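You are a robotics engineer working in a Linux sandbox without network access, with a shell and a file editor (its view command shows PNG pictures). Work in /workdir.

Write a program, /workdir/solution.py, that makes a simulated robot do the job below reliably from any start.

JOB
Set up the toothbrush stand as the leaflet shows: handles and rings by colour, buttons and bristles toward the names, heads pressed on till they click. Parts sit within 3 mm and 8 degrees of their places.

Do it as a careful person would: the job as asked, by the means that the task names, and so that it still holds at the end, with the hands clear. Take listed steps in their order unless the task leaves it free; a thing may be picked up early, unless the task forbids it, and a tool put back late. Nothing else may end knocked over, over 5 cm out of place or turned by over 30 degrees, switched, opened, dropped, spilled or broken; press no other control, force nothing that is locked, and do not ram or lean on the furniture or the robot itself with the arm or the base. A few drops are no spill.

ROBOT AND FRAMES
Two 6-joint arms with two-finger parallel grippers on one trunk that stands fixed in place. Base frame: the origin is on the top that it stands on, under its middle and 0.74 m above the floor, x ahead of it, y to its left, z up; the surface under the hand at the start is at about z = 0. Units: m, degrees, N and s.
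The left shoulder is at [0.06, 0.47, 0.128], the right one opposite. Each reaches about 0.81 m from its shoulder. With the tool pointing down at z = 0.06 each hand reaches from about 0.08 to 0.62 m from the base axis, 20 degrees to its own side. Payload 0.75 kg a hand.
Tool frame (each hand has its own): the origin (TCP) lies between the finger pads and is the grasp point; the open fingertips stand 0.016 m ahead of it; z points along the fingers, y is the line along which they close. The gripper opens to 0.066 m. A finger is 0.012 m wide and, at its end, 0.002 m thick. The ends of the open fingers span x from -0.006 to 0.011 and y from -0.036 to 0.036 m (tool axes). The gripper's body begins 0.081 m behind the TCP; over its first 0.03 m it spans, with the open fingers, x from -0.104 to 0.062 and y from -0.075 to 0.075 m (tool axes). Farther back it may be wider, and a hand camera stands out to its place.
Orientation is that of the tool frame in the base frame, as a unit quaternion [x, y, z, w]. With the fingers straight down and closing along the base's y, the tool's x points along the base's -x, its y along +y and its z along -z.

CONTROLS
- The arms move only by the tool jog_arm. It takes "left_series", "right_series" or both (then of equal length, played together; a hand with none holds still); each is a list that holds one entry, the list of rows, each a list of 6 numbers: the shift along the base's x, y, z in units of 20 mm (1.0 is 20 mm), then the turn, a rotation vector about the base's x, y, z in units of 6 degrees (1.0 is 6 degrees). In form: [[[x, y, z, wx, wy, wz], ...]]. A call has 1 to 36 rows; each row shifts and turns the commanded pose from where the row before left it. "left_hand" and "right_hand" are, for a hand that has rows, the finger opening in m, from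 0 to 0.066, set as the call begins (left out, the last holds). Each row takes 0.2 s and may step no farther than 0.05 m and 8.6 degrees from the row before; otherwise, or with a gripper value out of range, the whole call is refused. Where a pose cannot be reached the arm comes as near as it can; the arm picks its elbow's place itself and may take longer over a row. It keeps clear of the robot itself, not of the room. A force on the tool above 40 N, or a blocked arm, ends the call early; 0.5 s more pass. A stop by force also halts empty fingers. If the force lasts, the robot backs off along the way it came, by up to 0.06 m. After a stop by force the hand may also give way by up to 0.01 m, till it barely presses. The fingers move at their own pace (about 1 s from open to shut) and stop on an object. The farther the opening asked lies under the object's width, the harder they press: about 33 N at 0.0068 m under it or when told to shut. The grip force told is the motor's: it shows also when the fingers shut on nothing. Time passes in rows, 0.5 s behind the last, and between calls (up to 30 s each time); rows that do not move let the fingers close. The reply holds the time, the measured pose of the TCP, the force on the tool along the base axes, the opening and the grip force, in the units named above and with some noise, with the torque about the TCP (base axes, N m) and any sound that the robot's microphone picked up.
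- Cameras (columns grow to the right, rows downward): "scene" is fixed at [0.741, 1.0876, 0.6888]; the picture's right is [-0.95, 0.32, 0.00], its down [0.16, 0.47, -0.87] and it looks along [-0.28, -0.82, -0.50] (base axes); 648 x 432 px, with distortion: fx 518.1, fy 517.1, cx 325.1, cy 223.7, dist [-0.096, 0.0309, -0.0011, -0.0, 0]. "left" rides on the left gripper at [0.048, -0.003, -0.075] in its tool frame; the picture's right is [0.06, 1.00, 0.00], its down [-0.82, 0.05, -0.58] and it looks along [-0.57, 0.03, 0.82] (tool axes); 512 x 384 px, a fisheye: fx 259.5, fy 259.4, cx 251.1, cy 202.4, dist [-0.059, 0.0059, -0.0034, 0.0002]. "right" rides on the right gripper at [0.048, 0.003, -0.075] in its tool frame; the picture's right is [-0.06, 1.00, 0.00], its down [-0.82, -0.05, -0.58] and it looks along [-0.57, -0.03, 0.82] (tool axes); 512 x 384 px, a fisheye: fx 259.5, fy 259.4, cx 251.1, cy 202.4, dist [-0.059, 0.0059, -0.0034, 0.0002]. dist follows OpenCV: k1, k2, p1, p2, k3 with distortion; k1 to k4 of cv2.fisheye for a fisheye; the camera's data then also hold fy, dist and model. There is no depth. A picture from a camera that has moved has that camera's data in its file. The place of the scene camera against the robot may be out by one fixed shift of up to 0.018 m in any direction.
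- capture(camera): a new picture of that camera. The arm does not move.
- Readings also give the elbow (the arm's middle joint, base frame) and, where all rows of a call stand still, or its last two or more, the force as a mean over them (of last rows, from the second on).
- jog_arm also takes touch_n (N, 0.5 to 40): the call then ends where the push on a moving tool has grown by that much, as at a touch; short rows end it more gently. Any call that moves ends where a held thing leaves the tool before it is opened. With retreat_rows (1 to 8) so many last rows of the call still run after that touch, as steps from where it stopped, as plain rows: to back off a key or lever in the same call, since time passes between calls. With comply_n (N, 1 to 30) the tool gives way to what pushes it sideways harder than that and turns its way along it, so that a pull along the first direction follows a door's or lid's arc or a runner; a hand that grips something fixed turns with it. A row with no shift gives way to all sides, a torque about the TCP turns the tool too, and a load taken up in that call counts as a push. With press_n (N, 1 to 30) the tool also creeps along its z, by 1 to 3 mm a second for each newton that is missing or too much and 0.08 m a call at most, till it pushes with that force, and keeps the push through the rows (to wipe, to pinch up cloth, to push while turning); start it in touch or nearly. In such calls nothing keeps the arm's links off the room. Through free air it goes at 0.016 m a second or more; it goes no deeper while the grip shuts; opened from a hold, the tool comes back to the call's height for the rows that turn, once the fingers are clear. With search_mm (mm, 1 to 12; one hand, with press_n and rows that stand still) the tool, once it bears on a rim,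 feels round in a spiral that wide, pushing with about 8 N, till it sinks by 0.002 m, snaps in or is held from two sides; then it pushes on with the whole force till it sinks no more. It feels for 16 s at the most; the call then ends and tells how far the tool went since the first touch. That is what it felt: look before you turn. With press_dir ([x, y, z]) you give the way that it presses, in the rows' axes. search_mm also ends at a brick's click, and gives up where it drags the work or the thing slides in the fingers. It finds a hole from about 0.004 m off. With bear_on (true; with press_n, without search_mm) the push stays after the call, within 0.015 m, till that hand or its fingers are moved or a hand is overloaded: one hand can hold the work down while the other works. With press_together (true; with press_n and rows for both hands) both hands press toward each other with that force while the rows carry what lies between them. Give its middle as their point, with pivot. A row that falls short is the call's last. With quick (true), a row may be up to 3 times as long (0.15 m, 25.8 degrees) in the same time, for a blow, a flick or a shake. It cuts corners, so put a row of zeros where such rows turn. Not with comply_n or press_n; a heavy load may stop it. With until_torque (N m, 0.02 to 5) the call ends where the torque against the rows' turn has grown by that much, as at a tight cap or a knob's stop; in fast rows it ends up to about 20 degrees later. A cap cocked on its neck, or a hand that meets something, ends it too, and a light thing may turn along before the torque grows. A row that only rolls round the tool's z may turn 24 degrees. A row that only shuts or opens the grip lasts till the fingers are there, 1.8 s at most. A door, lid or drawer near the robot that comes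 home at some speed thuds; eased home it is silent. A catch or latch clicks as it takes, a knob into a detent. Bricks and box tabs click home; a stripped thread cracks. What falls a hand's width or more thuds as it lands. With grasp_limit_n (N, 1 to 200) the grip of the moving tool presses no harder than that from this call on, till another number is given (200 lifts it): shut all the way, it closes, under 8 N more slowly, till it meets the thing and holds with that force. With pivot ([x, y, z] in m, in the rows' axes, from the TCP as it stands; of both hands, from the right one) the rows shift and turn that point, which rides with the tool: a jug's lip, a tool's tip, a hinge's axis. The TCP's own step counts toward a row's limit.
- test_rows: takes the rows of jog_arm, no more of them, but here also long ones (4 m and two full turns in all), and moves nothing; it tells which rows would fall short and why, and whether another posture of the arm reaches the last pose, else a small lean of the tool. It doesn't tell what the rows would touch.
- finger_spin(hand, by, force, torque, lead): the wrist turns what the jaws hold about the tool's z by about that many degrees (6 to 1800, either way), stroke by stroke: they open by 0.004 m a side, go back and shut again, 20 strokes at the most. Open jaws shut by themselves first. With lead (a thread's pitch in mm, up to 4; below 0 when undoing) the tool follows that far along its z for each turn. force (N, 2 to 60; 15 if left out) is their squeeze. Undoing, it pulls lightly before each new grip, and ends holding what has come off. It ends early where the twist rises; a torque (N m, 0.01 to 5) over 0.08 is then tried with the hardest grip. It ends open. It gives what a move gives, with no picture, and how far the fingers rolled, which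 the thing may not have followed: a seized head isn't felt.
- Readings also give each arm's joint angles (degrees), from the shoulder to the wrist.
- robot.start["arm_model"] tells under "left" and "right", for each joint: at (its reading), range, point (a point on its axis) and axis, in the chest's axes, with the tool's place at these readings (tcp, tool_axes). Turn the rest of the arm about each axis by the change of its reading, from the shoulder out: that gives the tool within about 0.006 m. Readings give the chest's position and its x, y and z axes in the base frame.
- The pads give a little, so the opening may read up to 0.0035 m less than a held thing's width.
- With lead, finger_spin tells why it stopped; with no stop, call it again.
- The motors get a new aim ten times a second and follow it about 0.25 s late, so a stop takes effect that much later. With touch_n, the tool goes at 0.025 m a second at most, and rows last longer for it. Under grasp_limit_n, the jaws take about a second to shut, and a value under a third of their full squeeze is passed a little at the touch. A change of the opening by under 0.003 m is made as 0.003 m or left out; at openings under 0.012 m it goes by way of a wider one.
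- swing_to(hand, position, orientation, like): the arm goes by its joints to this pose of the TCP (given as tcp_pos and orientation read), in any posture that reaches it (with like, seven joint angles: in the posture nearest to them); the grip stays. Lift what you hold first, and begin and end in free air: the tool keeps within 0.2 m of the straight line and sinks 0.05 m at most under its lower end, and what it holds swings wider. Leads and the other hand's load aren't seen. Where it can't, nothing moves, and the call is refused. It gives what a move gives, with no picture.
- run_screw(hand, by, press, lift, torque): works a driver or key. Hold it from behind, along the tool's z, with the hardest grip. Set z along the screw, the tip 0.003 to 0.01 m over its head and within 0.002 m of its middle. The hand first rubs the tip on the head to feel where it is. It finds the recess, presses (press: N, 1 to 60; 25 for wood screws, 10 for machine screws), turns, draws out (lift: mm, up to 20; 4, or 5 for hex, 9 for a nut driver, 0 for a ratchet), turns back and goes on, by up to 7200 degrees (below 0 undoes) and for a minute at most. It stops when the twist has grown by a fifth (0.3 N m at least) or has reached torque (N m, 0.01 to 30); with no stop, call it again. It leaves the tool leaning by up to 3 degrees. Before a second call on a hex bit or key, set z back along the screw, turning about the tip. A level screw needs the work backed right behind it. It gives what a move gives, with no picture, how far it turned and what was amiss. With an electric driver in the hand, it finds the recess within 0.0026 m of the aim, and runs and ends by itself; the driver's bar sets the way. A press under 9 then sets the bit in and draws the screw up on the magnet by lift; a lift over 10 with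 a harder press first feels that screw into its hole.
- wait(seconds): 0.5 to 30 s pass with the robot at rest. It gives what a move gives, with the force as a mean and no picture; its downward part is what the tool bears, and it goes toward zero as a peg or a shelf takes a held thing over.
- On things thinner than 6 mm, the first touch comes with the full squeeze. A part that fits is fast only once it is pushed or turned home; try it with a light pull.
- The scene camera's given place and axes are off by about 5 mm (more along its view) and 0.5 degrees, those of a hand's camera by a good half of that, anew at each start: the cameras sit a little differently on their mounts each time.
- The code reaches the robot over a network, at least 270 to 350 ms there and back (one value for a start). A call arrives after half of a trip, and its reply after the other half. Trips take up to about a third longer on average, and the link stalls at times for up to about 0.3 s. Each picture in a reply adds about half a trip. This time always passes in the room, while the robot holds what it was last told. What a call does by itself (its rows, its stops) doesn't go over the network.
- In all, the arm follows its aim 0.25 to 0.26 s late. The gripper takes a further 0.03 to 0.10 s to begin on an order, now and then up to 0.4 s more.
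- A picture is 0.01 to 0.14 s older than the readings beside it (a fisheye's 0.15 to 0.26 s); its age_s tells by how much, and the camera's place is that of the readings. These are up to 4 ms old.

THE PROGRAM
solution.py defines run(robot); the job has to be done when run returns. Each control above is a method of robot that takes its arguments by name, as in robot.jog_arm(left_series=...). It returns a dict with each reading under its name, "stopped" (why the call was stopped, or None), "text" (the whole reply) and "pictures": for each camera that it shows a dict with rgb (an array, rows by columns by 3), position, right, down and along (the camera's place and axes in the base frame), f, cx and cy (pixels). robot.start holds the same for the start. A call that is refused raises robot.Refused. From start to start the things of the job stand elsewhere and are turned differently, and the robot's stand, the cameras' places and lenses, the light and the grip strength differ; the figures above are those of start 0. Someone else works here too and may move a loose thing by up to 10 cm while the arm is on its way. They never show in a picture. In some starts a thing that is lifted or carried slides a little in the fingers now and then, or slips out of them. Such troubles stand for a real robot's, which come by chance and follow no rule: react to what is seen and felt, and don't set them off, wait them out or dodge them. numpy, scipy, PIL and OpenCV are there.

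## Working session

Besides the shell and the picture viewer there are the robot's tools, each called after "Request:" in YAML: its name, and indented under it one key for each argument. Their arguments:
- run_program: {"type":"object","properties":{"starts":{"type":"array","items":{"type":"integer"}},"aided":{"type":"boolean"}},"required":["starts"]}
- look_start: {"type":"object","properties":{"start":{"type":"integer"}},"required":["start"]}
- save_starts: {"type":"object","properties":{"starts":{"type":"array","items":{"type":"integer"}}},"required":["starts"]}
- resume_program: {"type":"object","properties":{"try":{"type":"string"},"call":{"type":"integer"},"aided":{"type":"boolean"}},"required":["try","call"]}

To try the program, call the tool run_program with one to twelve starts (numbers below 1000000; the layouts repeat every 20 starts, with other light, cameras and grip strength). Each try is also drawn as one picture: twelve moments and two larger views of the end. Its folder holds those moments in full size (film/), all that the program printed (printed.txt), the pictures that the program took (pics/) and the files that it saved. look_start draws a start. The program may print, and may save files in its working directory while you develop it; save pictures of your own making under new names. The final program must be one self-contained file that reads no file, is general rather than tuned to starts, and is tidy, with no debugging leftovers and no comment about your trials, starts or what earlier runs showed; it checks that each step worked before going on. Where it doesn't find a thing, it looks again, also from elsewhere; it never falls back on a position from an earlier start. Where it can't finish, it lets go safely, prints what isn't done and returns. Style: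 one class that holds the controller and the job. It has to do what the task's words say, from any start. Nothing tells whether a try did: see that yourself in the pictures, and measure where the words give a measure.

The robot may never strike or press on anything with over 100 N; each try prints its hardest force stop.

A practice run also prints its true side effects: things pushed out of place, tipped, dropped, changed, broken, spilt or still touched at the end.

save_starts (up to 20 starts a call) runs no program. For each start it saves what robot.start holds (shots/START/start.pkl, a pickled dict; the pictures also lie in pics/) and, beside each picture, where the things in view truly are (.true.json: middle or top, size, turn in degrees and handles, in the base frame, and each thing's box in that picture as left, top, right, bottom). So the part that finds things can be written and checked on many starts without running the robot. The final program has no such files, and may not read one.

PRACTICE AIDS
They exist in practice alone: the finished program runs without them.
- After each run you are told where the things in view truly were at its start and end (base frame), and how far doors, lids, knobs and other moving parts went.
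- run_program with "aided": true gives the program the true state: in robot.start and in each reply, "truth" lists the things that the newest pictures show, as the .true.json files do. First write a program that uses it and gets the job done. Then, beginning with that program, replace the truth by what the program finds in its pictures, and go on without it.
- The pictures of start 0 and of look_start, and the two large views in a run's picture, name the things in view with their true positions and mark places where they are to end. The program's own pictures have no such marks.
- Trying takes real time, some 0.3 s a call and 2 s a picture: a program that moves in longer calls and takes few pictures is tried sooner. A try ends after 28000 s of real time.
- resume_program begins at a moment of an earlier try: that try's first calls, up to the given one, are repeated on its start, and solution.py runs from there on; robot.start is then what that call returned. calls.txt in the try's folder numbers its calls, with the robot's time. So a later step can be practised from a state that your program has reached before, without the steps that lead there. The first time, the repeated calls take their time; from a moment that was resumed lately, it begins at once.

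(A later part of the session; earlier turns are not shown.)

```bash
cd /workdir; cat src/70_handling.py src/80_job.py
```

```text
    # ------------------------------------------------------------ taking and putting

    def open_round(self, hand, part, tool, force=200):
        """Opens the fingers to pass a part at this pose of the tool; wider than they must where there is room."""
        narrow = OPENINGS[part.kind][1]
        wide = min(narrow + 0.009, OPEN)
        roomy = self.room_at(hand, part, backward(hand, tool), wide)[0] > 0.006
        self.fingers(hand, wide if roomy or by_stem(part.kind, inverse(part.T) @ tool) else narrow, force)

    def pick(self, part, plan):
        """Takes a part as planned, and lifts it unless it only needs turning or pushing where it sits."""
        hand, kind, arm = plan.hand, part.kind, self.arms[plan.hand]
        part.T = plan.T
        grip = (carry(plan.G, PAD) * UP).clip(0, LENGTH[kind])
        planned = shifted(part.T @ plan.G, -carry(part.T, grip))

        def tool_at(height):
            return shifted(planned, carry(part.T, grip) + height * UP)

        self.park(OTHER[hand])
        self.open_round(hand, part, tool_at(0))
        high = backward(hand, tool_at(2 * HOVER))
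        if self.ease(hand, high) > 0 and self.clearance(hand, high, arm.opening)[0] > 0.012:
            self.go_to_posture(hand, high)
            self.check(hand, part)
        self.travel(hand, tool_at(HOVER))
        self.check(hand, part)
        self.confirm_way(part, hand, tool_at(0))
        self.line(hand, tool_at(0.012))
        self.check(hand, part)
        self.line(hand, tool_at(0.002))
        self.settle(hand, tool_at(0), tolerance=0.0007)
        stays = self.is_fast(part) or (plan.final and self.engaged(part) and abs(self.offset(part)[3]) < 30 * DEG)
        self.fingers(hand, 0, SQUEEZE[kind])
        self.views = []
        if abs(arm.opening + 0.0015 - plan.width) > 0.004:
            part.fits = 0
            self.loosen(part, 2 * SLIDE_ON_TABLE)
            raise Setback(f'the grip on the {part.name} is amiss')
        if part.base:
            self.loosen(part.base, 0.4 * SLIDE_ON_TABLE)
        self.attach(part, hand, grip)
        if not stays:
            self.line(hand, shifted(self.tool(hand), HOVER * UP), touching=True)
        self.check(hand, part)

    def rake(self, part):
        """Pushes a part that lies too cramped for any grip toward free room, with the shut fingertips."""
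        worth, tool, push, hand = max((self.rakes(hand, part) + (hand,) for hand in HANDS), key=lambda one: one[0])
        if worth < 0:
            raise Setback(f'no way to reach the {part.name}')
        self.park(OTHER[hand])
        self.fingers(hand, 0)
        self.travel(hand, shifted(tool, HOVER * UP))
        self.check(hand, part)
        self.line(hand, shifted(tool, 0.015 * UP))
        self.settle(hand, tool, tolerance=0.001)
        self.line(hand, shifted(tool, push), step=0.002, touching=True, touch_n=20)
        self.line(hand, shifted(tool, 0.8 * push + HOVER * UP), touching=True)
        self.fingers(hand, OPENINGS[part.kind][1])
        part.T, part.lost, self.views = shifted(part.T, push / 2), True, []

    def ease_off(self, hand):
        self.line(hand, self.tool(hand), touching=True)

    def let_go(self, part, T, spread, base=None):
        """Opens and lifts the hand; the part is then looked for at T."""
        hand, arm = part.hand, self.arms[part.hand]
        arm.load, self.views = None, []
        if part.clicked:
            self.spin(part.holder, yaw_of(T) - yaw_of(part.rest), 0)
        self.relocate(part, T, spread, base)
        part.fits, part.facing = 0, min(part.facing, 2)
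        force = SLACK_GRIP if part.kind == 'head' and not base else SQUEEZE[part.kind]
        if force == SLACK_GRIP:
            # Pads that spring open flick a head over; opened step by step they calm its rocking.
            for opening in (0, arm.opening + 0.0045, arm.opening + 0.008):
                self.fingers(hand, opening, force)
        self.open_round(hand, part, self.tool(hand), force)
        self.line(hand, shifted(self.tool(hand), HOVER * UP), touching=True)
        self.check(hand)

    def set_down(self, part, target, forced=False):
        """Puts the held part on the table, unless that was only for want of knowing how it is held."""
        hand, unknown = part.hand, not self.is_known(part)
        self.park(OTHER[hand])
        if self.engaged(part, 0.008):
            self.back_off(part)
        self.travel(hand, self.tool_over(part, target, HOVER))
        self.check(hand)
        self.view_from_side(part)
        if unknown and self.is_known(part) and not forced:
            return
        self.confirm_way(part, hand, self.tool_over(part, target, 0))
        aim = target
        for _ in range(3):
            self.touch_down(part, aim)
            askew = np.cross(self.where(part)[:3, 2], target[:3, 2])
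            if part.kind != 'head' or is_lying(target) or np.linalg.norm(askew) < 1.3 * DEG:
                break
            aim = nudged(aim, np.r_[0, 0, 0, 0.7 * askew])
        T = self.where(part)
        spread = 0.005 if tilt_of(target) > 3 * DEG else 0.0015
        T = T if is_lying(target) else upright(carry(T, 0.004 * UP) * [1, 1, 0], yaw_of(T))
        self.let_go(part, T, [spread, spread, 0.0002, 0.002, 0.002, 2 * DEG])

    @staticmethod
    def tool_over(part, target, height):
        """The pose of the tool that holds a part so high over the pose target."""
        return shifted(target, height * UP) @ inverse(part.T)

    def touch_down(self, part, target):
        """Lowers the held part till the table bears it."""
        hand, seen = part.hand, self.is_seen(part)
        if seen:
            self.line(hand, self.tool_over(part, target, 0.012), part.T[:3, 3])
            self.check(hand)
            self.settle(hand, self.tool_over(part, target, 0.004), part.T[:3, 3], 0.002)
        for height in (-0.003, -0.006, -0.009) if seen else np.arange(0.03, -0.02, -0.005):
            tool = self.tool_over(part, target, height)
            self.line(hand, tool, part.T[:3, 3], step=0.002, touching=True)
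            held_up = self.miss(hand, tool, part.T[:3, 3])[2]
            if (held_up > 0.0018 and lowest(part.kind, self.where(part)) < 0.001) or (held_up > 0.005 and not seen):
                break
        self.ease_off(hand)

    def confirm_way(self, part, hand, tool):
        if self.merit(hand, part, tool, 4 * DEG) < 0:
            raise Setback(f'no room to work on the {part.name}')

    def fit_in(self, part, target):
        """Brings the held part into its seat, presses it home and lets it go there."""
        hand, kind, holder = part.hand, part.kind, part.holder
        spin = upright((0, 0, 0), yaw_of(target) - yaw_of(self.goal(part)))
        slant = self.slant_for(part, target)

        def tool_at(height, aside=np.zeros(3)):
            lean = slant * np.clip((height - ENTRY[kind] + 0.013) / 0.006, 0, 1)
            place = self.goal(part) @ spin @ pose(height * UP)
            return nudged(place, np.r_[aside + 0.012 * np.cross(UP, lean), lean]) @ inverse(part.T)

        self.park(OTHER[hand])
        part.tries += 1
        if self.engaged(part, 0.008):
            aside = self.aside(part) / 2
            self.line(hand, tool_at(self.offset(part)[1] + 0.001, aside), part.T[:3, 3], touching=True)
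        else:
            self.aim_at_seat(part, backward(hand, tool_at(HOVER)))
            self.travel(hand, tool_at(HOVER))
            self.check_hold(part)
            self.confirm_way(part, hand, tool_at(0))
            self.line(hand, tool_at(ENTRY[kind] + 0.008), part.T[:3, 3])
            aside = self.feel_in(part, tool_at)
        self.press_home(part, tool_at, aside)
        if kind == 'head' and not part.clicked:
            self.ease_off(hand)
            part.unsure = True
            self.check_hold(part)
        _, above, _, turned = self.offset(part)
        if not (self.is_fast(part) if kind == 'head' else above < 0.0045):
            self.back_off(part)
            raise Setback(f'the {part.name} does not go home')
        self.loosen(self.stand, 0.4 * SLIDE_ON_TABLE)
        if holder is not self.stand:
            self.loosen(holder, JOSTLE)
        stuck = above * (kind == 'head' and not part.clicked)
        self.ease_off(hand)
        self.let_go(part, self.goal(part) @ upright(stuck * UP, turned), SLIDE_IN_RELEASE, holder)

    def slant_for(self, part, target):
        """How to lean the cup, so that one side of its foot dips into the recess first and guides the rest.

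        It leans toward a finger, since that way it cannot turn between the pads.
        """
        if part is not self.cup:
            return np.zeros(3)
        slants = np.outer([1, -1], CUP_SLANT * unit(np.cross((target @ inverse(part.T))[:3, 1], UP)))
        places = nudged_many(shifted(target, 0.016 * UP), np.c_[np.zeros((2, 3)), slants])
        merit = self.merit(part.hand, part, places @ inverse(part.T))
        return slants[merit.argmax()] * (merit.max() > 0)

    def back_off(self, part):
        """Lifts a held part just clear of its seat."""
        rise = max(ENTRY[part.kind] + 0.005 - self.offset(part)[1], 0.003)
        self.line(part.hand, shifted(self.tool(part.hand), rise * UP), part.T[:3, 3], touching=True)

    def aside(self, part):
        return (self.where(part) - self.goal(part))[:3, 3] * [1, 1, 0]

    def aim_at_seat(self, part, near):
        """Measures the hole or the shaft from postures close to the one in which the part will go there."""
        holder, views, fitted = part.holder, [], 0
        points = carry(self.goal(part), [[x, y, 0.024] for x, y in ((0, 0), (0.02, 0), (-0.02, 0), (0, 0.02), (0, -0.02))])
        if holder is not self.stand:
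            points = carry(holder.T, np.array([[0.07], [0.1], [0.13], [0.146]]) * UP)
        for attempt in range(6):
            view = self.look(part.hand, points, (0.13, 0.22 + 0.03 * attempt), near=near, views=views,
                             skip=self.riders(holder) * (holder is not self.stand))
            if view:
                views.append(view)
                self.track(view, holder)
                fitted += holder.verdict == FITTED
            if fitted > (part.kind != 'handle'):
                return
        if not fitted:
            holder.lost = True
            raise Setback(f'the {holder.name} cannot be made out')

    def feel_in(self, part, tool_at):
        """Lowers the part lightly at the likeliest place of its seat till it sinks in; tells where that was."""
        hand, entry, play = part.hand, ENTRY[part.kind], PLAY[part.kind]
        guesses = np.c_[self.random.normal(0, 1, (500, 2)) * self.random.choice([0.0008, 0.002], (500, 1)), np.zeros(500)]
        catches = np.exp(-0.5 * np.square(guesses[:, None] - guesses).sum(-1) / (play ** 2 + 0.0004 ** 2))
        belief, aside = np.ones(len(guesses)), np.zeros(3)
        for poke in range(12):
            part.unsure |= part.kind == 'head' and poke % 4 == 3
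            self.check_hold(part)
            self.settle(hand, tool_at(entry + 0.003, aside), part.T[:3, 3], 0.0003 + 0.3 * play)
            aimed = aside + self.miss(hand, tool_at(entry + 0.003, aside), part.T[:3, 3]) * [1, 1, 0]
            self.line(hand, tool_at(entry - 0.005, aside), part.T[:3, 3], step=0.002, touching=True)
            tried = aside + self.miss(hand, tool_at(entry - 0.005, aside), part.T[:3, 3]) * [1, 1, 0]
            if self.offset(part)[1] < entry - 0.002:
                if self.push_down(part, tool_at, tried) < 0.0025:
                    return tried
            else:
                # A part that stands on a rim drifts aside, so that only the first stretch of its way was truly tried.
                tried = aimed + (tried - aimed) * min(1, 0.001 / (np.linalg.norm(tried - aimed) + 1e-9))
            if self.engaged(part, 0.008) and self.offset(part)[1] < WELL_IN[part.kind]:
                self.check_hold(part)
                if self.engaged(part, 0.008):
                    return tried / 2
            if poke and self.offset(part)[1] > entry + 0.004:
                raise Setback(f'something is in the {part.name}\'s way')
            belief *= 1 - 0.75 * np.exp(-0.5 * np.square(guesses - np.linspace(aimed, tried, 6)[:, None]).sum(2).min(0) / play ** 2)
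            aside = guesses[(catches @ belief).argmax()]
            self.back_off(part)
        raise Setback(f'the {part.name} does not go in')

    def check_hold(self, part):
        """Looks whether a part that is close to its seat still sits in the fingers as it did."""
        self.check(part.hand, part.holder)
        self.view_from_side(part, part.holder)
        if not self.is_seen(part):
            raise Setback(f'the {part.name} has moved in the fingers')

    def push_down(self, part, tool_at, aside, force=0):
        """Lowers a part that has entered its seat as far as it slides; tells how high over the seat it stays."""
        above = self.offset(part)[1]
        for _ in range(6):
            tool = tool_at(max(above - 0.007, -0.002), aside)
            self.line(part.hand, tool, part.T[:3, 3], step=0.002, force=force, touching=True)
            before, above = above, self.offset(part)[1]
            tipping = above > WELL_IN[part.kind] and np.linalg.norm(self.miss(part.hand, tool, part.T[:3, 3])[:2]) > 0.0028
            if above < 0.0003 or above > before - 0.0012 or tipping:
                break
        return above

    def press_home(self, part, tool_at, aside):
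        """Presses harder and harder till the part is on its seat; a head, till it clicks."""
        for force in range(0, PRESS[part.kind] + 1, 4):
            if part.clicked or self.offset(part)[1] < (-0.003 if part.kind == 'head' else 0.0015):
                return
            self.push_down(part, tool_at, aside, force + 8 * (part.kind == 'head'))

    def recover(self):
        """After a setback: notes what has dropped, leaves a head that is fast, opens empty hands and lifts them."""
        for hand, arm in self.arms.items():
            part = arm.load
            if self.has_dropped(hand):
                self.relocate(part, pose(self.where(part)[:3, 3] * [1, 1, 0]), np.zeros(6), None)
                part.lost, arm.load, self.views = True, None, []
            elif part and self.is_fast(part):
                self.put_aside(part)
            if not arm.load and self.reading[hand + '_finger_force'] > 1:
                self.fingers(hand, arm.opening + 0.02)
            if self.clearance(hand, self.true_joints(hand), arm.opening, self.load_of(hand))[0] < 0.01 and not (
                    arm.load and self.engaged(part, 0.008)):
                self.rise(hand, self.tool(hand)[2, 3] + 0.03)

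    # ------------------------------------------------------------ the job

    @staticmethod
    def is_seen(part):
        return part.fits > 0 and part.missed < 3

    def is_known(self, part):
        return self.is_seen(part) and (part.facing > 1 or part.kind not in FACED)

    def in_place(self, part):
        if part.lost or part.hand or part.holder.lost or not self.is_known(part):
            return False
        aside, above, lean, turned = self.offset(part)
        if part.kind == 'head':
            allowed = np.clip(6 * DEG - abs(self.twist(part)) / 2, 2 * DEG, 8 * DEG) + 1.5 * DEG * part.failures
            return part.clicked and abs(turned) < min(allowed, 8 * DEG - abs(self.twist(part)) / 2)
        if any(rider.clicked for rider in self.riders(part)):
            return True
        return aside < 0.0025 and above < 0.0025 and lean < 5 * DEG and abs(turned) < (3.5 + part.failures) * DEG

    def is_due(self, part):
        """Whether all is in place that has to be there before this part."""
        if part.holder is self.stand:
            return True
        return self.in_place(part.holder) and (part.kind == 'ring' or self.in_place(self.rings[self.handles.index(part.holder)]))

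    def persist(self, step, *arguments, tries=4):
        """Repeats a step after setbacks; tells whether it came to its end."""
        troubled = False
        for _ in range(tries):
            try:
                if troubled:
                    self.recover()
                step(*arguments)
                return True
            except (Setback, ValueError) as setback:
                self.note(setback)
                troubled = True
                self.setbacks += 1
        return False

    def note(self, setback):
        print('Setback:', setback)

    def bring(self, part):
        """Works on a part till it is seen in its place."""
        for _ in range(6):
            self.locate()
            if part.lost or part.holder.lost:
                return
            whim = min(0.15 * self.setbacks, 1)
            if not part.hand:
                self.study(part)
                if self.in_place(part):
                    return
                steady = is_lying(part.T) or (part.kind in ('ring', 'cup') and not self.engaged(part, 0.008))
                if steady and self.setbacks > 2 and not self.starts(part):
                    self.rake(part)
                    continue
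                self.pick(part, self.plan(part, whim))
            plan = self.plan(part, whim, to_goal=part.tries < 2)
            if plan.seated:
                self.fit_in(part, plan.target)
            else:
                self.set_down(part, plan.target)

    def put_aside(self, part):
        """Frees the hand of a part that could not be brought to its place."""
        if part.hand and self.engaged(part, 0.008):
            self.ease_off(part.hand)
            self.let_go(part, self.where(part), SLIDE_IN_SEAT, part.holder)
        elif part.hand:
            self.set_down(part, self.plan(part, 1, to_goal=False).target, forced=True)

    def inspect(self, handle):
        """Looks anew at the button of a handle in its place, since later work may have turned it."""
        self.locate()
        if self.in_place(handle):
            handle.facing = 2
            self.loosen(handle, JOSTLE)
            self.study(handle)

    def steps(self):
        """The parts, step by step as the leaflet lists them; within a step the far places come first."""
        worker = SHOULDER[self.hands_for(self.stand.T[:3, 3])[0]]
        handles = sorted(self.handles, key=lambda handle: -np.linalg.norm(self.goal(handle)[:3, 3] - worker))
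        for head, handle in zip(self.heads, handles):
            head.holder, head.seat = handle, HEAD_SEAT * UP
        return [handles, [self.rings[self.handles.index(handle)] for handle in handles], self.heads, [self.cup]]

    def assemble(self, parts):
        """Brings those of these parts to their places that are not there, in their order."""
        for _, part in product(range(3), parts):
            if part.failures < 4 and self.is_due(part) and not self.in_place(part):
                if any(arm.load not in (None, part) for arm in self.arms.values()):
                    continue
                self.setbacks = 2 * part.failures
                self.given_up = [thing for thing in self.given_up if thing is not part]
                for arm in self.arms.values():
                    arm.barred = []
                self.persist(self.bring, part, tries=6)
                self.persist(self.put_aside, part, tries=6)
                part.failures += not self.in_place(part)

    def do_job(self):
        if not self.persist(self.survey):
            print('Nothing is done: the stand cannot be found.')
            return
        for hand in HANDS:
            self.persist(self.calibrate, hand)
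        steps, parts = self.steps(), []
        for step in steps:
            if step is self.heads:
                self.persist(self.pair_heads, steps[0])
            parts += step
            self.assemble(parts)
        for handle in self.handles:
            self.persist(self.inspect, handle)
        self.assemble(parts)
        for hand in HANDS:
            self.persist(self.park, hand)
        for part in parts:
            if not self.in_place(part):
                print('Not done:', part.name, '' if part.holder is self.stand else 'on the ' + part.holder.name)


def run(robot):
    ToothbrushJob(robot).do_job()
```

```bash
cd /workdir; cat src/40_finding.py src/55_looking.py
```

```text
    # ------------------------------------------------------------ finding things by their colour

    def sort_colours(self, view):
        """Finds how much each pixel looks like each colour, with the table as the standard."""
        camera = self.arms.get(view.name, self.scene)
        log = np.log(view.image + 6)
        hue, view.light = log[..., [0, 2]] - log[..., 1:2], log.mean(2)
        uv = project(view, self.table_points(0.012) * [1, 1, 0])
        uv = uv[sample(self.open_mask(view, Record(kind='table', hue='white', lost=True)), uv) > 0.9]
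        uv = uv[sample(view.light, uv) > 3.7]
        hues, lights = sample(hue, uv), sample(view.light, uv)
        blue = usual = np.median(camera.blues or [TABLE_BLUE], 0)
        guess = usual if len(camera.blues) > 2 else bluest_area(hues)
        for reach in (0.07, 0.06):
            shown = np.linalg.norm(hues - guess, axis=1) < reach
            if shown.sum() > 60:
                blue = guess = np.median(hues[shown], 0)
                camera.light = np.median(lights[shown])
        if blue is not usual:
            camera.blues.append(blue)
        view.hue = (hue - (blue + np.median(camera.blues or [blue], 0)) / 2).astype(np.float32)
        cells = np.clip(view.hue * 100 + 200, 0, 399)
        view.like = {name: cv2.remap(chart, cells, None, cv2.INTER_LINEAR) for name, chart in HUE_CHARTS.items()}
        view.like['white'] *= np.clip((view.light - camera.light + 0.8) / 0.3, 0, 1)

    def open_mask(self, view, thing):
        """One for the pixels that may show this thing; a half where it has a confusing ground, zero where it cannot show."""
        reach = self.depth_of(view, thing)
        glare = (view.image.min(2) > 215) & (thing.hue != 'white')
        mask, ground = ((view.depth < reach) | glare).astype(np.uint8), view.blocked.copy()
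        for other in self.things:
            if other is thing or other.lost:
                continue
            if other.kind in PART_BALLS:
                balls = self.balls_of(other) + [0, 0, 0, 0.003 * (other.hue == thing.hue)]
                if thing.kind not in PART_BALLS or self.in_front(view, other, thing):
                    self.draw_balls(mask, view, balls)
                elif other.hue == thing.hue:
                    self.draw_balls(ground, view, balls)
            elif other.kind == 'leaflet' or other.hue == thing.hue:
                corners = LEAFLET_BULK * [1.04, 1.08, 1.04] if other.kind == 'leaflet' else box_corners(
                    SLABS[other.kind] * [0.5, 0.5, 1] + 0.003)
                depth = self.solid_depth(view, carry(other.T, corners))
                mask |= depth < reach
                ground |= depth < FAR
            elif other.kind == 'stand' and thing.kind == 'ring' and carry(inverse(other.T), view.T[:3, 3])[1] < -0.04:
                mask |= self.solid_depth(view, carry(other.T, box_corners([0.16, 0.003, 0.031]) - [0, 0.04, 0])) < reach
        return (1 - mask) * (1 - 0.5 * ground.astype(np.float32))

    def depth_of(self, view, thing):
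        """How far from the camera something may be and still hide some of a thing."""
        if thing.lost or thing.kind not in PART_BALLS:
            return FAR
        return np.linalg.norm(self.balls_of(thing)[:, :3] - view.T[:3, 3], axis=1).max()

    def in_front(self, view, one, other):
        """Whether one thing may hide some of the other."""
        places = np.array([self.where(thing)[:3, 3] for thing in (one, other)]) - view.T[:3, 3]
        if np.linalg.norm((places[0] - places[1])[:2]) < 0.015:
            return other.lost or places[0, 2] > places[1, 2]
        return other.lost or np.linalg.norm(places[0, :2]) < np.linalg.norm(places[1, :2]) - 0.015 or bool(one.hand)

    def match(self, view, mask, thing, T, widen=1.0):
        """For poses T: the share of the outline that the view shows, and the share where it looks like the thing."""
        inner, outer = probes(thing.kind, T, view, widen)
        within, without = project(view, inner), project(view, outer)
        exposed = self.exposed(thing, inner.reshape(-1, 3), view.T[:3, 3]).reshape(inner.shape[:-1])
        beside = sample(mask, without)
        shown = np.minimum(2 * sample(mask, within), 1) * exposed * (0.3 + 0.7 * beside)
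        beside = np.maximum(2 * beside - 1, 0)
        if thing.kind == 'leaflet':
            # Seen edge on it tells nothing, and little against walls and floor, which are as pale as it is.
            ray = unit(outer - view.T[:3, 3])
            behind = view.T[:3, 3] - ray * view.T[2, 3] / np.minimum(ray[..., 2:], -1e-3)
            squarely = np.abs((ray * (T[:, None, :3, :3] @ LEAFLET_NORMAL)).sum(-1))
            shown = shown * np.clip(squarely / 0.4, 0, 1) ** 2 * (0.3 + 0.7 * self.on_table(behind))
        elif thing.hue == 'white':
            beside = beside * np.clip(1.3 - np.abs(sample(view.light, within) - sample(view.light, without)) / 0.2, 0, 1)
        alike = sample(view.like[thing.hue], within)
        if thing.kind == 'ring':
            # So small a thing blurs into its ground: its colour need show only in part of it.
            contrast = np.linalg.norm(sample(view.hue, within) - sample(view.hue, without), axis=-1)
            alike = np.maximum(alike, np.minimum(contrast / 0.3, 1) * np.minimum(3 * alike.mean(1, keepdims=True), 1))
        return shown.mean(1), (shown * alike * (1 - beside * sample(view.like[thing.hue], without))).mean(1)

    def ground(self, points):
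        """The height of what lies under these points."""
        height = np.zeros(points.shape[:-1])
        for slab in self.things:
            if slab.kind in SLABS and not slab.lost:
                local, size = carry(inverse(slab.T), points)[..., :2], SLABS[slab.kind]
                height[(np.abs(local) < size[:2] / 2).all(-1)] = size[2]
                for seat in SEATS[slab.kind]:
                    height[np.linalg.norm(local - seat[:2], axis=-1) < 0.008] = seat[2]
        return height

    def resting(self, kind, places):
        """The poses in which a thing rests, for rows of (x and y of its middle, yaw, tilt, roll)."""
        R = about(2, places[:, 2]) @ about(1, places[:, 3])
        T = pose(np.c_[places[:, :2], np.zeros(len(places))] - LENGTH.get(kind, 0) / 2 * R[..., 2], R)
        if kind in PROFILES:
            radius, z = PROFILES[kind][PROFILES[kind][:, 0] > 0.003].T
            centres = carry(T, z[:, None] * UP)
            low = centres + radius[:, None] * R[:, None, :, 0] * (places[:, 3, None, None] > 0)
            T[:, 2, 3] += (self.ground(low) - low[..., 2]).max(1)
        return T @ upright((0, 0, 0), places[:, 4] * (kind == 'head'))

    def seeds(self, thing, views, masks, n):
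        """Places where a thing might be, going by the pixels of its colour."""
        random, kind, T = self.random, thing.kind, thing.T
        tilt = np.round(tilt_of(T) / (np.pi / 2)) % 2 * np.pi / 2
        found = [np.r_[carry(T, LENGTH.get(kind, 0) / 2 * UP)[:2], np.arctan2(T[1, 2], T[0, 2]) if tilt else yaw_of(T), tilt, 0]]
        for view, mask in zip(views, masks):
            v, u = np.nonzero(view.like[thing.hue] * mask > 0.5)
            if not len(u):
                continue
            chosen = random.integers(len(u), size=4 * n)
            tilt = random.choice([0, 90 * DEG, 50 * DEG], 4 * n, p=[0.5, 0.4, 0.1]) * (kind in PROFILES)
            places = np.c_[np.zeros((4 * n, 2)), random.uniform(-np.pi, np.pi, 4 * n), tilt, np.zeros(4 * n)]
            if kind in SLABS:
                spots = random.uniform([-0.5, -0.5, 1], [0.5, 0.5, 1], (4 * n, 3)) * SLABS[kind]
            elif kind == 'leaflet':
                spots = LEAFLET[0] + random.uniform(0, 1, (4 * n, 2)) @ (LEAFLET[[1, 3]] - LEAFLET[0])
            else:
                spots = random.uniform(0.1, 0.8, (4 * n, 1)) * LENGTH[kind] * UP
            spots = carry(self.resting(kind, places), spots[:, None])[:, 0]
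            level = spots[:, 2] + (kind in PROFILES) * random.uniform(0, 0.012, 4 * n)
            places[:, :2] = (on_level(view, np.c_[u[chosen], v[chosen]], level) - spots)[:, :2]
            found.append(places[self.on_table(places)][:n])
        for slab in self.things if kind in PROFILES else ():
            if slab.kind in SEATS:
                seats = carry(slab.T, np.vstack([SEATS[slab.kind], SEATS[slab.kind] * [-1, 1, 1]]))
                found.append(np.c_[seats[:, :2], np.zeros((len(seats), 3))])
        return np.vstack(found)

    def on_table(self, points, margin=0.0):
        return ((points[..., :2] > self.table[0] + margin) & (points[..., :2] < self.table[1] - margin)).all(-1)

    def search(self, thing, views):
        """The resting pose in which a thing best matches these views, and how well."""
        kind, random = thing.kind, self.random
        masks = [self.open_mask(view, thing) for view in views]
        small = kind in PROFILES
        twins = [carry(head.T, LENGTH[kind] / 2 * UP) for head in self.heads if kind == 'head' and not head.lost]
        places = self.seeds(thing, views, masks, (2000 if small else 6000) // len(views))
        step = np.array([0.008, 0.008, 0.4, 0.3] if small else [0.03, 0.03, 0.15, 0])
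        for widen, kept in ((2.5, 80), (2, 60), (2, 40), (1.5, 25), (1, 15), (1, 8), (1, 4), (1, 1)):
            T = self.resting(kind, places)
            shown, alike = 0.3, 0.0
            for view, mask in zip(views, masks):
                weight = np.minimum(view.focal[0] / 500 / np.linalg.norm(T[:, :3, 3] - view.T[:3, 3], axis=1), 2) ** 2
                seen, matched = self.match(view, mask, thing, T, widen)
                shown, alike = shown + weight * seen, alike + weight * matched
            unusual = 0.04 * (places[:, 3] > 0) + 0.04 * ~np.isin(places[:, 3], (0, 90 * DEG))
            taken = sum(np.linalg.norm(places[:, :2] - twin[:2], axis=1) < 0.02 for twin in twins)
            score = alike / shown * self.on_table(places) - unusual - taken
            order = np.argsort(-score)[:kept]
            best = T[order[0]], score[order[0]]
            changed = np.repeat(places[order], 500 // kept, 0)
            changed[:, :3] += step[:3] * random.normal(size=(len(changed), 3)) * random.lognormal(-0.5, 1, (len(changed), 1))
            changed[:, 2] += np.pi * (random.random(len(changed)) < 0.15)
            changed[:, 4] += random.choice([0, 0.3, 3], len(changed)) * random.normal(size=len(changed))
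            leaning = (changed[:, 3] > 0) & (random.random(len(changed)) < 0.4)
            changed[leaning, 3] = np.clip(changed[leaning, 3] + step[3] * random.normal(size=leaning.sum()), 0, 90 * DEG)
            changed[changed[:, 3] < 25 * DEG * (kind in FACED), 3] = 0
            places, step = np.vstack([places[order], changed]), step * 0.72
        return best

    def find_table(self, views):
        """Sets the bounds of the table to the rectangle in which the views show its blue."""
        grid = np.stack(np.meshgrid(np.arange(-0.6, 1.0, 0.01), np.arange(-1, 1, 0.01), [0], indexing='ij'), -1)[:, :, 0]
        blue = np.zeros(grid.shape[:2])
        for view in views:
            blue += sample((view.like['table'] - 0.3) * (1 - view.blocked), project(view, grid))
        spans = [slice(None), slice(50, 150)]
        for axis in (0, 1, 0, 1):
            sums = np.r_[0, np.cumsum(blue[:, spans[1]].sum(1) if axis == 0 else blue[spans[0]].sum(0))]
            end = np.argmax(sums - np.minimum.accumulate(sums))
            spans[axis] = slice(end - np.argmin(sums[end::-1]), max(end, 1))
        corners = grid[spans[0], spans[1]][[0, -1], [0, -1], :2]
        self.table = np.array([np.minimum(corners[0], BASES[0]), np.maximum(corners[1], BASES[1])])

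    def find(self, thing, views, lenience=0.0):
        """Searches the views for a thing and notes where it is; False if they do not show it.

        lenience goes for mere obstacles, of which a guess is better than nothing.
        """
        thing.lost = True
        T, score = self.search(thing, views)
        score += lenience * (thing in (self.leaflet, self.block, self.board))
        if score < FOUND[thing.kind] or (thing is self.stand and T[:3, 0] @ thing.T[:3, 0] < 0):
            return False
        tilt = tilt_of(T)
        level = [0.0004, 0.5 * DEG] if tilt < DEG else [0.001, 4 * DEG] if tilt > 89 * DEG else [0.003, 12 * DEG]
        if thing.kind not in PROFILES:
            level = [0.0002, 0.05 * DEG]
        if thing.kind in ('block', 'board') and T[:3, 0] @ thing.T[:3, 0] < 0:
            T = T @ upright((0, 0, 0), np.pi)
        under = [slab for slab in (self.stand, self.board, self.block) if thing.kind in PROFILES and not slab.lost
                 and box_distance(T[:3, 3], slab.T, SLABS[slab.kind] * [0.5, 0.5, 1]) < 0.001]
        self.relocate(thing, T, [0.008, 0.008, level[0], level[1], level[1], 4 * DEG], under[0] if under else None)
        thing.fits = thing.facing = 0
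        return True

    def observe(self, view, thing, support=0.6):
        """Measures a thing in a view and tells how that went."""
        prior, T = self.seeming_doubt(view, thing), self.where(thing)
        mask = self.open_mask(view, thing)
        root = np.linalg.cholesky(prior + np.diag([0.0005] * 3 + [0.003] * 3) ** 2)
        x = np.zeros((1, 6))
        for step, n, kept, widen in ((1.3, 300, 15, 2), (0.5, 150, 8, 1.5), (0.25, 100, 4, 1), (0.12, 60, 1, 1)):
            x = np.vstack([x, np.repeat(x, n // len(x), 0) + step * self.random.normal(size=(n // len(x) * len(x), 6))])
            shown, alike = self.match(view, mask, thing, nudged_many(T, x @ root.T), widen)
            if kept == 15 and shown.mean() < 0.2:
                x, shown, alike = 0 * x, 0 * shown, 0 * alike
                break
            order = np.argsort(0.004 * np.square(x).sum(1) - alike / (shown + 0.1))[:kept]
            x, shown, alike = x[order], shown[order], alike[order]
        verdict = THERE if alike[0] > 0.3 * shown[0] else GONE if shown[0] > 0.5 else HIDDEN
        thing.report = (shown[0], alike[0] / max(shown[0], .01))  # DEV
        if thing.kind == 'leaflet' or (verdict != THERE and not thing.hand):
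            return verdict
        fit = self.fit(view, thing, T, prior, root @ x[0] * (np.trace(prior[:3, :3]) > 0.0015 ** 2 and not thing.hand))
        good = fit and fit.support > support + 0.1 * (verdict != THERE) and fit.count > (50 if thing.kind in SLABS else 14)
        good = good and self.absorb(view, thing, fit, 40)
        thing.report += (fit.support, fit.count, getattr(fit, 'odds', -1)) if fit else ()  # DEV
        if thing.hand and not good:
            return GONE if fit and fit.support < 0.5 and len(fit.good) > 30 else THERE if fit else HIDDEN
        return FITTED if good else verdict

    def see_ring(self, view, ring):
        """Tells whether a ring is on its handle: it then covers the white collar with its colour."""
        T = self.where(ring.holder)
        eye = carry(inverse(T), view.T[:3, 3]) - SHOULDER_Z * UP
        angles = np.arctan2(eye[1], eye[0]) + np.arange(-40, 41, 10) * DEG
        uv = project(view, carry(T, np.c_[0.00475 * np.cos(angles), 0.00475 * np.sin(angles), SHOULDER_Z + 0.003 + 0 * angles]))
        blocked = self.hidden_mask(view, ring, skip=self.riders(ring.holder))
        if ring.holder.verdict != FITTED or unit(eye)[2] > 0.94 or sample(1 - blocked.astype(np.float32), uv).min() < 0.9:
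            return HIDDEN
        share = sample(view.like[ring.hue], uv).mean()
        ring.report = (share, unit(eye)[2])  # DEV
        return FITTED if share > 0.6 else GONE if share < 0.35 else HIDDEN

    def find_stand(self, views):
        """Takes the stand from the view that shows it best; the views that agree set their cameras by it."""
        stand = self.stand
        found = sorted((self.search(stand, [view]) + (view,) for view in views), key=lambda one: -one[1])
        if found[0][1] < FOUND['stand']:
            return []
        self.reset(stand, found[0][0], [0.05, 0.05, 0.0002, 0.05 * DEG, 0.05 * DEG, 6 * DEG])
        fit = self.fit(found[0][2], stand, stand.T, np.diag([0.005] * 3 + [2 * DEG] * 3) ** 2)
        if not fit or fit.support < 0.6:
            stand.lost = True
            return []
        self.absorb(found[0][2], stand, fit)
        return [found[0][2]] + [view for _, _, view in found[1:] if self.observe(view, stand) == FITTED]

    def find_all(self, wanted, views, lenience):
        """Searches the views for these things; twice over, as each thing found explains some of what they show."""
        for view in views:
            self.aim_view(view)
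            self.mask_robot(view)
        for thing in wanted * (len(wanted) > 1):
            self.find(thing, views)
        for thing in wanted:
            if self.find(thing, views, lenience):
                measured = 0
                for view in sorted(views, key=lambda view: np.linalg.norm(view.T[:3, 3] - thing.T[:3, 3]) / view.focal[0]):
                    measured += measured < 3 and self.observe(view, thing) == FITTED

    # ------------------------------------------------------------ which way buttons and bristles face

    def spin(self, thing, angle, spread):
        """Turns what is known of a thing about its own axis, and doubts the result by spread."""
        thing.T = thing.T @ upright((0, 0, 0), angle)
        self.covariance[thing.slot, thing.slot][3:, 3:] += spread ** 2 * np.outer(thing.T[:3, 2], thing.T[:3, 2])

    def see_button(self, view, handle):
        """Looks for the button on the side of a handle that faces the camera."""
        T = self.where(handle)
        eye = carry(inverse(T), view.T[:3, 3]) - BUTTON_Z * UP
        fit = abs(unit(eye)[2]) < 0.88 and self.fit(view, handle, T, np.diag([0.0015] * 3 + [DEG] * 3) ** 2)
        if not fit or fit.support < 0.6:
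            return False
        T = nudged(T, fit.nudge)
        aside = np.arange(-76, 77, 2) * DEG
        angles, z = np.arctan2(eye[0], -eye[1]) + aside, np.arange(-0.014, 0.0141, 0.0005)
        radial = np.c_[np.sin(angles), -np.cos(angles), 0 * angles]
        uv = project(view, carry(T, 0.0149 * radial + (BUTTON_Z + z)[:, None, None] * UP))
        hue, free = sample(view.hue, uv), sample(1 - self.hidden_mask(view, handle).astype(np.float32), uv)
        body = np.median(hue[:, 20:-20].reshape(-1, 2), 0)
        to_white = np.mean(HUES['white'], 0) - body
        if to_white @ to_white < 0.3 ** 2:
            return False
        pale = np.clip((hue - body) @ to_white / (to_white @ to_white), 0, 1)
        best = (0.35, None)
        for middle in aside[np.abs(aside) < 47 * DEG]:
            for height in (-0.002, 0, 0.002):
                away = np.hypot(0.0149 * (aside - middle), z[:, None] - height)
                spot, round_it = away < 0.0045, (away > 0.008) & (away < 0.011) & (np.abs(aside) < 50 * DEG)
                contrast = pale[spot].mean() - 1.5 * pale[round_it].mean()
                if contrast > best[0] and free[away < 0.008].min() > 0.9:
                    best = (contrast, np.maximum(pale - 0.5 * pale[spot].max(), 0) * (away < 0.008))
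        if best[1] is None:
            return False
        middle = (best[1] @ aside).sum() / best[1].sum()
        spread = (0.8 + 2.5 * (middle / (45 * DEG)) ** 2) * DEG + 25 * np.linalg.norm(eye) / view.focal[0]
        return self.take_facing(view, handle, wrap(np.arctan2(eye[0], -eye[1]) + middle), spread)

    def take_facing(self, view, thing, miss, spread):
        """Feeds the filter how far a view shows a thing turned about its axis.

        Views that agree add to its facing; only a close, square one brings that to its top of 3.
        """
        slope = self.where(thing)[:3, 2] @ self.seeming_slope(view, thing)[3:]
        if thing.facing and miss ** 2 < 9 * (slope @ self.covariance @ slope + spread ** 2):
            thing.facing = min(thing.facing + 1, max(thing.facing, 2 + (spread < 2.5 * DEG)))
        elif thing.facing > 1 or (thing.facing and spread > 4.5 * DEG):
            thing.facing -= spread < 4.5 * DEG
            return False
        else:
            self.spin(thing, miss, 20 * DEG)
            miss, thing.facing = 0.0, 1
        self.correct(slope[None] / spread, np.array([miss / spread]))
        return True

    def face_head(self, views, head):
        """Finds roughly which way the bristles face, from the head's silhouettes."""
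        angles = np.arange(0, 360, 10) * DEG
        T = np.repeat(self.where(head) @ upright((0, 0, 0), angles), 25, 0)
        T = shifted(T, np.tile([[x, y, 0] for x, y in 0.0008 * (np.array(list(np.ndindex(5, 5))) - 2)], (36, 1)))
        score = np.zeros(36)
        for view in views:
            shown, alike = self.match(view, self.open_mask(view, head), head, T)
            score += (alike / (shown + 0.2)).reshape(36, 25).max(1)
        score = ndimage.uniform_filter1d(score, 3, mode='wrap')
        best = score.argmax()
        margin = score[best] - score[np.abs(wrap(angles - angles[best])) > 45 * DEG].max()
        if margin > 0.04:
            self.spin(head, angles[best], 12 * DEG)
        return margin

    def see_bristles(self, view, head):
        """Measures which way the bristles face, from the stripes that the top tufts make."""
        T, middle = self.where(head), np.array([0, -0.0072, 0.0775])
        eye = carry(inverse(T), view.T[:3, 3]) - middle
        if unit(eye)[2] < 0.65 or np.linalg.norm(eye) > 0.22:
            return False
        angles = np.arange(-30, 31) * DEG
        patch = np.stack(np.meshgrid(np.arange(-0.0055, 0.0056, 0.00025), np.arange(-0.003, 0.0031, 0.0005), 0), -1)
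        points = middle + np.einsum('aij,yxj->ayxi', about(2, angles), patch[:, :, 0])
        uv = project(view, carry(T, points))
        free = sample(1 - self.hidden_mask(view, head).astype(np.float32), uv[30]).min(0) > 0.9
        if free.sum() < 24:
            return False
        slopes = np.diff(sample(view.light, uv), axis=2)[..., free[1:] & free[:-1]]
        stripes = np.square(slopes.mean(1)).sum(1)
        best = stripes.argmax()
        head.report = (stripes[best] / np.square(slopes[best]).mean(0).sum(), np.sqrt(stripes[best]))  # DEV
        if not 3 < best < len(angles) - 4 or stripes[best] < 0.6 * np.square(slopes[best]).mean(0).sum():
            return False
        weights = np.maximum(stripes - 0.8 * stripes[best], 0)
        return self.take_facing(view, head, weights @ angles / weights.sum(), 2 * DEG)

    # ------------------------------------------------------------ choosing where to look from

    def beside(self, hand):
        """The posture of the other arm while this one looks: it makes way unless it holds something."""
        other = self.arms[OTHER[hand]]
        return other.q if other.load else PARKED

    def sight(self, hand, cameras, points, skip=()):
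        """Which of the points the hand's camera would see from each of these poses."""
        view = self.arms[hand].view
        self.aim_view(view)
        mask, load = self.hand_mask(view, self.arms[hand].opening), self.load_of(hand)
        if load:
            balls = PART_BALLS[load[0]]
            self.draw_balls(mask, view, np.c_[carry(view.T @ inverse(self.mount(hand)) @ load[1], balls[:, :3]), balls[:, 3]])
        clear = cv2.erode(1 - mask.astype(np.float32), np.ones((25, 25)), borderValue=0)
        seen = sample(clear, pixels(view, carry(inverse(cameras), points))) > 0.5
        i, j = np.nonzero(seen)
        toward = cameras[i, :3, 3] - points[j]
        far, gone = np.linalg.norm(toward, axis=1), np.full(len(i), 0.004)
        for _ in range(12 if len(i) else 0):
            room = self.distances(hand, points[j] + toward * (gone / far)[:, None], skip, beside=self.beside(hand))
            seen[i, j] &= room > 0
            gone = np.minimum(gone + np.maximum(room, 0.006), far)
        return seen

    def viewpoints(self, hand, points, span, near=None, views=(), skip=(), normals=None):
        """The best postures from which the camera sees the points, and otherwise than in views.

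        They are close to the posture near, if one is given, and face the points' normals, if they have any.
        """
        n, random, mount = 4500, self.random, self.mount(hand)
        home = self.true_joints(hand) if near is None else near
        R = hand_axes(random.uniform(-np.pi, np.pi, n), random.uniform(-35, 65, n) * DEG) @ about(0, random.normal(0, 0.2, n))
        R[::4] = Rotation.from_rotvec(random.normal(0, 0.2, (len(R[::4]), 3))).as_matrix() @ forward(hand, home)[:3, :3]
        ray = unit(np.c_[random.uniform(-0.5, 0.5, n), random.uniform(-0.55, -0.15, n), np.ones(n)]) @ mount[:3, :3].T
        reach = np.einsum('nij,nj->ni', R, mount[:3, 3] + ray * random.uniform(*span, (n, 1)))
        aimed = random.integers(len(points), size=n)
        tools = pose(points[aimed] - reach, R)
        cameras, q = tools @ mount, backward(hand, tools)
        toward = cameras[:, None, :3, 3] - points
        worth = np.exp(-(0.3 if near is None else 1) * np.linalg.norm((q - home) * [1, 1, 1, 0.6, 0.6, 0.3], axis=1))
        worth = worth[:, None] / (0.1 + np.linalg.norm(toward, axis=-1))
        toward = unit(toward)
        if normals is not None:
            worth = worth * np.clip((toward * normals).sum(-1) - 0.6, 0, 0.35)
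        for view in views:
            shown = sample(1 - view.blocked.astype(np.float32), project(view, points)) > 0.5
            worth = worth * (1 - 0.8 * shown * np.maximum((toward * unit(view.T[:3, 3] - points)).sum(-1), 0) ** 4)
        order = np.flatnonzero((self.ease(hand, q) > 0) & (worth.sum(1) > 0))
        order = order[np.argsort(-worth[order].sum(1) * random.uniform(0.4, 1, len(order)))][:400]
        if len(order):
            room = self.clearance(hand, q[order], self.arms[hand].opening, self.load_of(hand), beside=self.beside(hand))
            order = order[room > 0.02][:60]
        if not len(order):
            return []
        worth = (worth[order] * self.sight(hand, cameras[order], points, skip)).sum(1)
        return q[order[np.argsort(-worth)[:min(3, (worth > 0).sum())]]]

    def look(self, hand, points, span, **wishes):
        """Goes to a good viewpoint and takes a picture; None where there is none."""
        for q in self.viewpoints(hand, points, span, **wishes):
            if self.beside(hand) is PARKED:
                self.park(OTHER[hand])
            path = self.route(hand, q)
            if path is not None:
                self.go_along(hand, path)
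                return self.capture(hand)
        return None

    def park(self, hand):
        if np.abs(self.true_joints(hand) - PARKED).max() > 5 * DEG:
            self.go_to_posture(hand, PARKED)

    def rise(self, hand, height):
        """Lifts the tool straight up to this height, leaning it outward as far as its reach asks."""
        tool = self.tool(hand)
        axis = np.cross(unit((tool[:3, 3] - SHOULDER[hand]) * [1, 1, 0]), UP)
        lifted = [nudged(tool, np.r_[max(height - tool[2, 3], 0) * UP, axis * lean]) for lean in np.arange(0, 50, 5) * DEG]
        ease = self.ease(hand, backward(hand, np.array(lifted)))
        self.line(hand, lifted[np.minimum(ease, 0).argmax()], step=0.02)

    def table_points(self, spacing, margin=0.03):
        x, y = (np.arange(low + margin, high - margin, spacing) for low, high in self.table.T)
        return np.stack(np.meshgrid(x, y, [0.015]), -1).reshape(-1, 3)
```

```bash
cd /workdir; sleep 500; cat /tmp/o1 /tmp/o2 | cut -c1-200
```

```text
040_start200 1 rrslrl [-0.04 -0.71  0.67  0.59] leaflet:lost 18s
040_start190 1 llsrlrr [-0.04 -0.61  0.67  0.68] block:41mm t0/0 yellow ring:396mm t0/0 20s
030_start179 1 rrsllrl [-0.04 -0.71  0.66  0.59] yellow ring:1mm t95/0 20s
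030_start177 1 lrlsrr [-0.09 -0.65  0.62  0.64] 20s
030_start169 1 rslrlr [-0.09 -0.75  0.61  0.59] 19s
029_start157 1 lrrrlls [-0.09 -0.65  0.62  0.64] 19s
029_start155 1 lrsrrll [-0.06 -0.67  0.64  0.61] 20s
029_start153 1 rrllsrl [-0.04 -0.71  0.67  0.59] 20s
028_start149 1 rlsllrr [-0.09 -0.76  0.62  0.59] teal ring:4mm t88/0 20s
027_start130 1 lrsllr [-0.05 -0.6   0.66  0.69] 20s
027_start127 1 lrllrrs [-0.07 -0.64  0.65  0.65] blue ring:0mm t88/0 20s
026_start131 1 rllrlsr [-0.08 -0.69  0.63  0.6 ] teal ring:8mm t90/0 yellow ring:10mm t93/0 20s
026_start123 1 rlrlsrl [-0.07 -0.69  0.64  0.61] 20s
025_start112 1 rlllsrr [-0.07 -0.6   0.64  0.71] 20s
025_start104 1 rlrrll [-0.39 -0.67  0.32  0.63] blue ring:3mm t0/90 20s
024_start92 1 rlllsrr [-0.07 -0.59  0.64  0.7 ] 20s
023_start92 1 lrllrsr [-0.06 -0.59  0.63  0.71] head:14mm t0/0 head:14mm t0/0 20s
023_start83 1 rllsrrl [-0.07 -0.7   0.64  0.62] 20s
022_start88 1 rlrsllr [-0.07 -0.68  0.64  0.6 ] 20s
020_start68 1 lrrlsrl [-0.07 -0.69  0.64  0.61] 20s
040_start193 1 rllrlrs [-0.04 -0.71  0.67  0.6 ] 20s
040_start189 1 llrrsrl [-0.09 -0.76  0.62  0.59] teal ring:11mm t88/0 19s
030_start178 1 lrrrsll [-0.05 -0.72  0.66  0.59] teal ring:13mm t87/0 20s
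030_start171 1 lrllrrs [-0.08 -0.69  0.63  0.6 ] 19s
030_start161 1 llrslrr [-0.07 -0.59  0.64  0.71] 19s
029_start156 1 lrlrslr [-0.07 -0.69  0.64  0.6 ] 19s
029_start154 1 rlrrsll [-0.04 -0.7   0.67  0.59] teal ring:2mm t89/0 19s
029_start151 1 rllrlsr [-0.08 -0.69  0.63  0.61] 19s
028_start133 1 rllrrsl [-0.01 -0.71  0.66  0.59] 20s
027_start129 1 rrllrls [-0.09 -0.75  0.62  0.59] 20s
027_start126 1 lrrrlsl [-0.33 -0.7   0.37  0.59] 20s
026_start128 1 rlrslrl [-0.07 -0.68  0.64  0.6 ] 20s
026_start121 1 lrsllrr [-0.07 -0.59  0.64  0.71] 20s
025_start105 1 srlllrr [ 0.   -0.7   0.66  0.59] blue ring:4mm t0/53 head:lost head:lost head:lost 20s
025_start101 1 llrsrlr [-0.07 -0.59  0.64  0.71] 21s
024_start85 1 rlrsrll [-0.04 -0.71  0.66  0.59] teal ring:3mm t93/0 blue ring:1mm t90/53 20s
023_start85 1 rlrsllr [-0.04 -0.7   0.67  0.59] blue ring:3mm t0/53 20s
023_start82 1 rlrlrsl [-0.39 -0.66  0.32  0.64] 20s
022_start69 1 lrsrlrl [-0.09 -0.75  0.62  0.59] 20s
020_start60 1 rrsllrl [-0.03 -0.7   0.68  0.59] 20s
```

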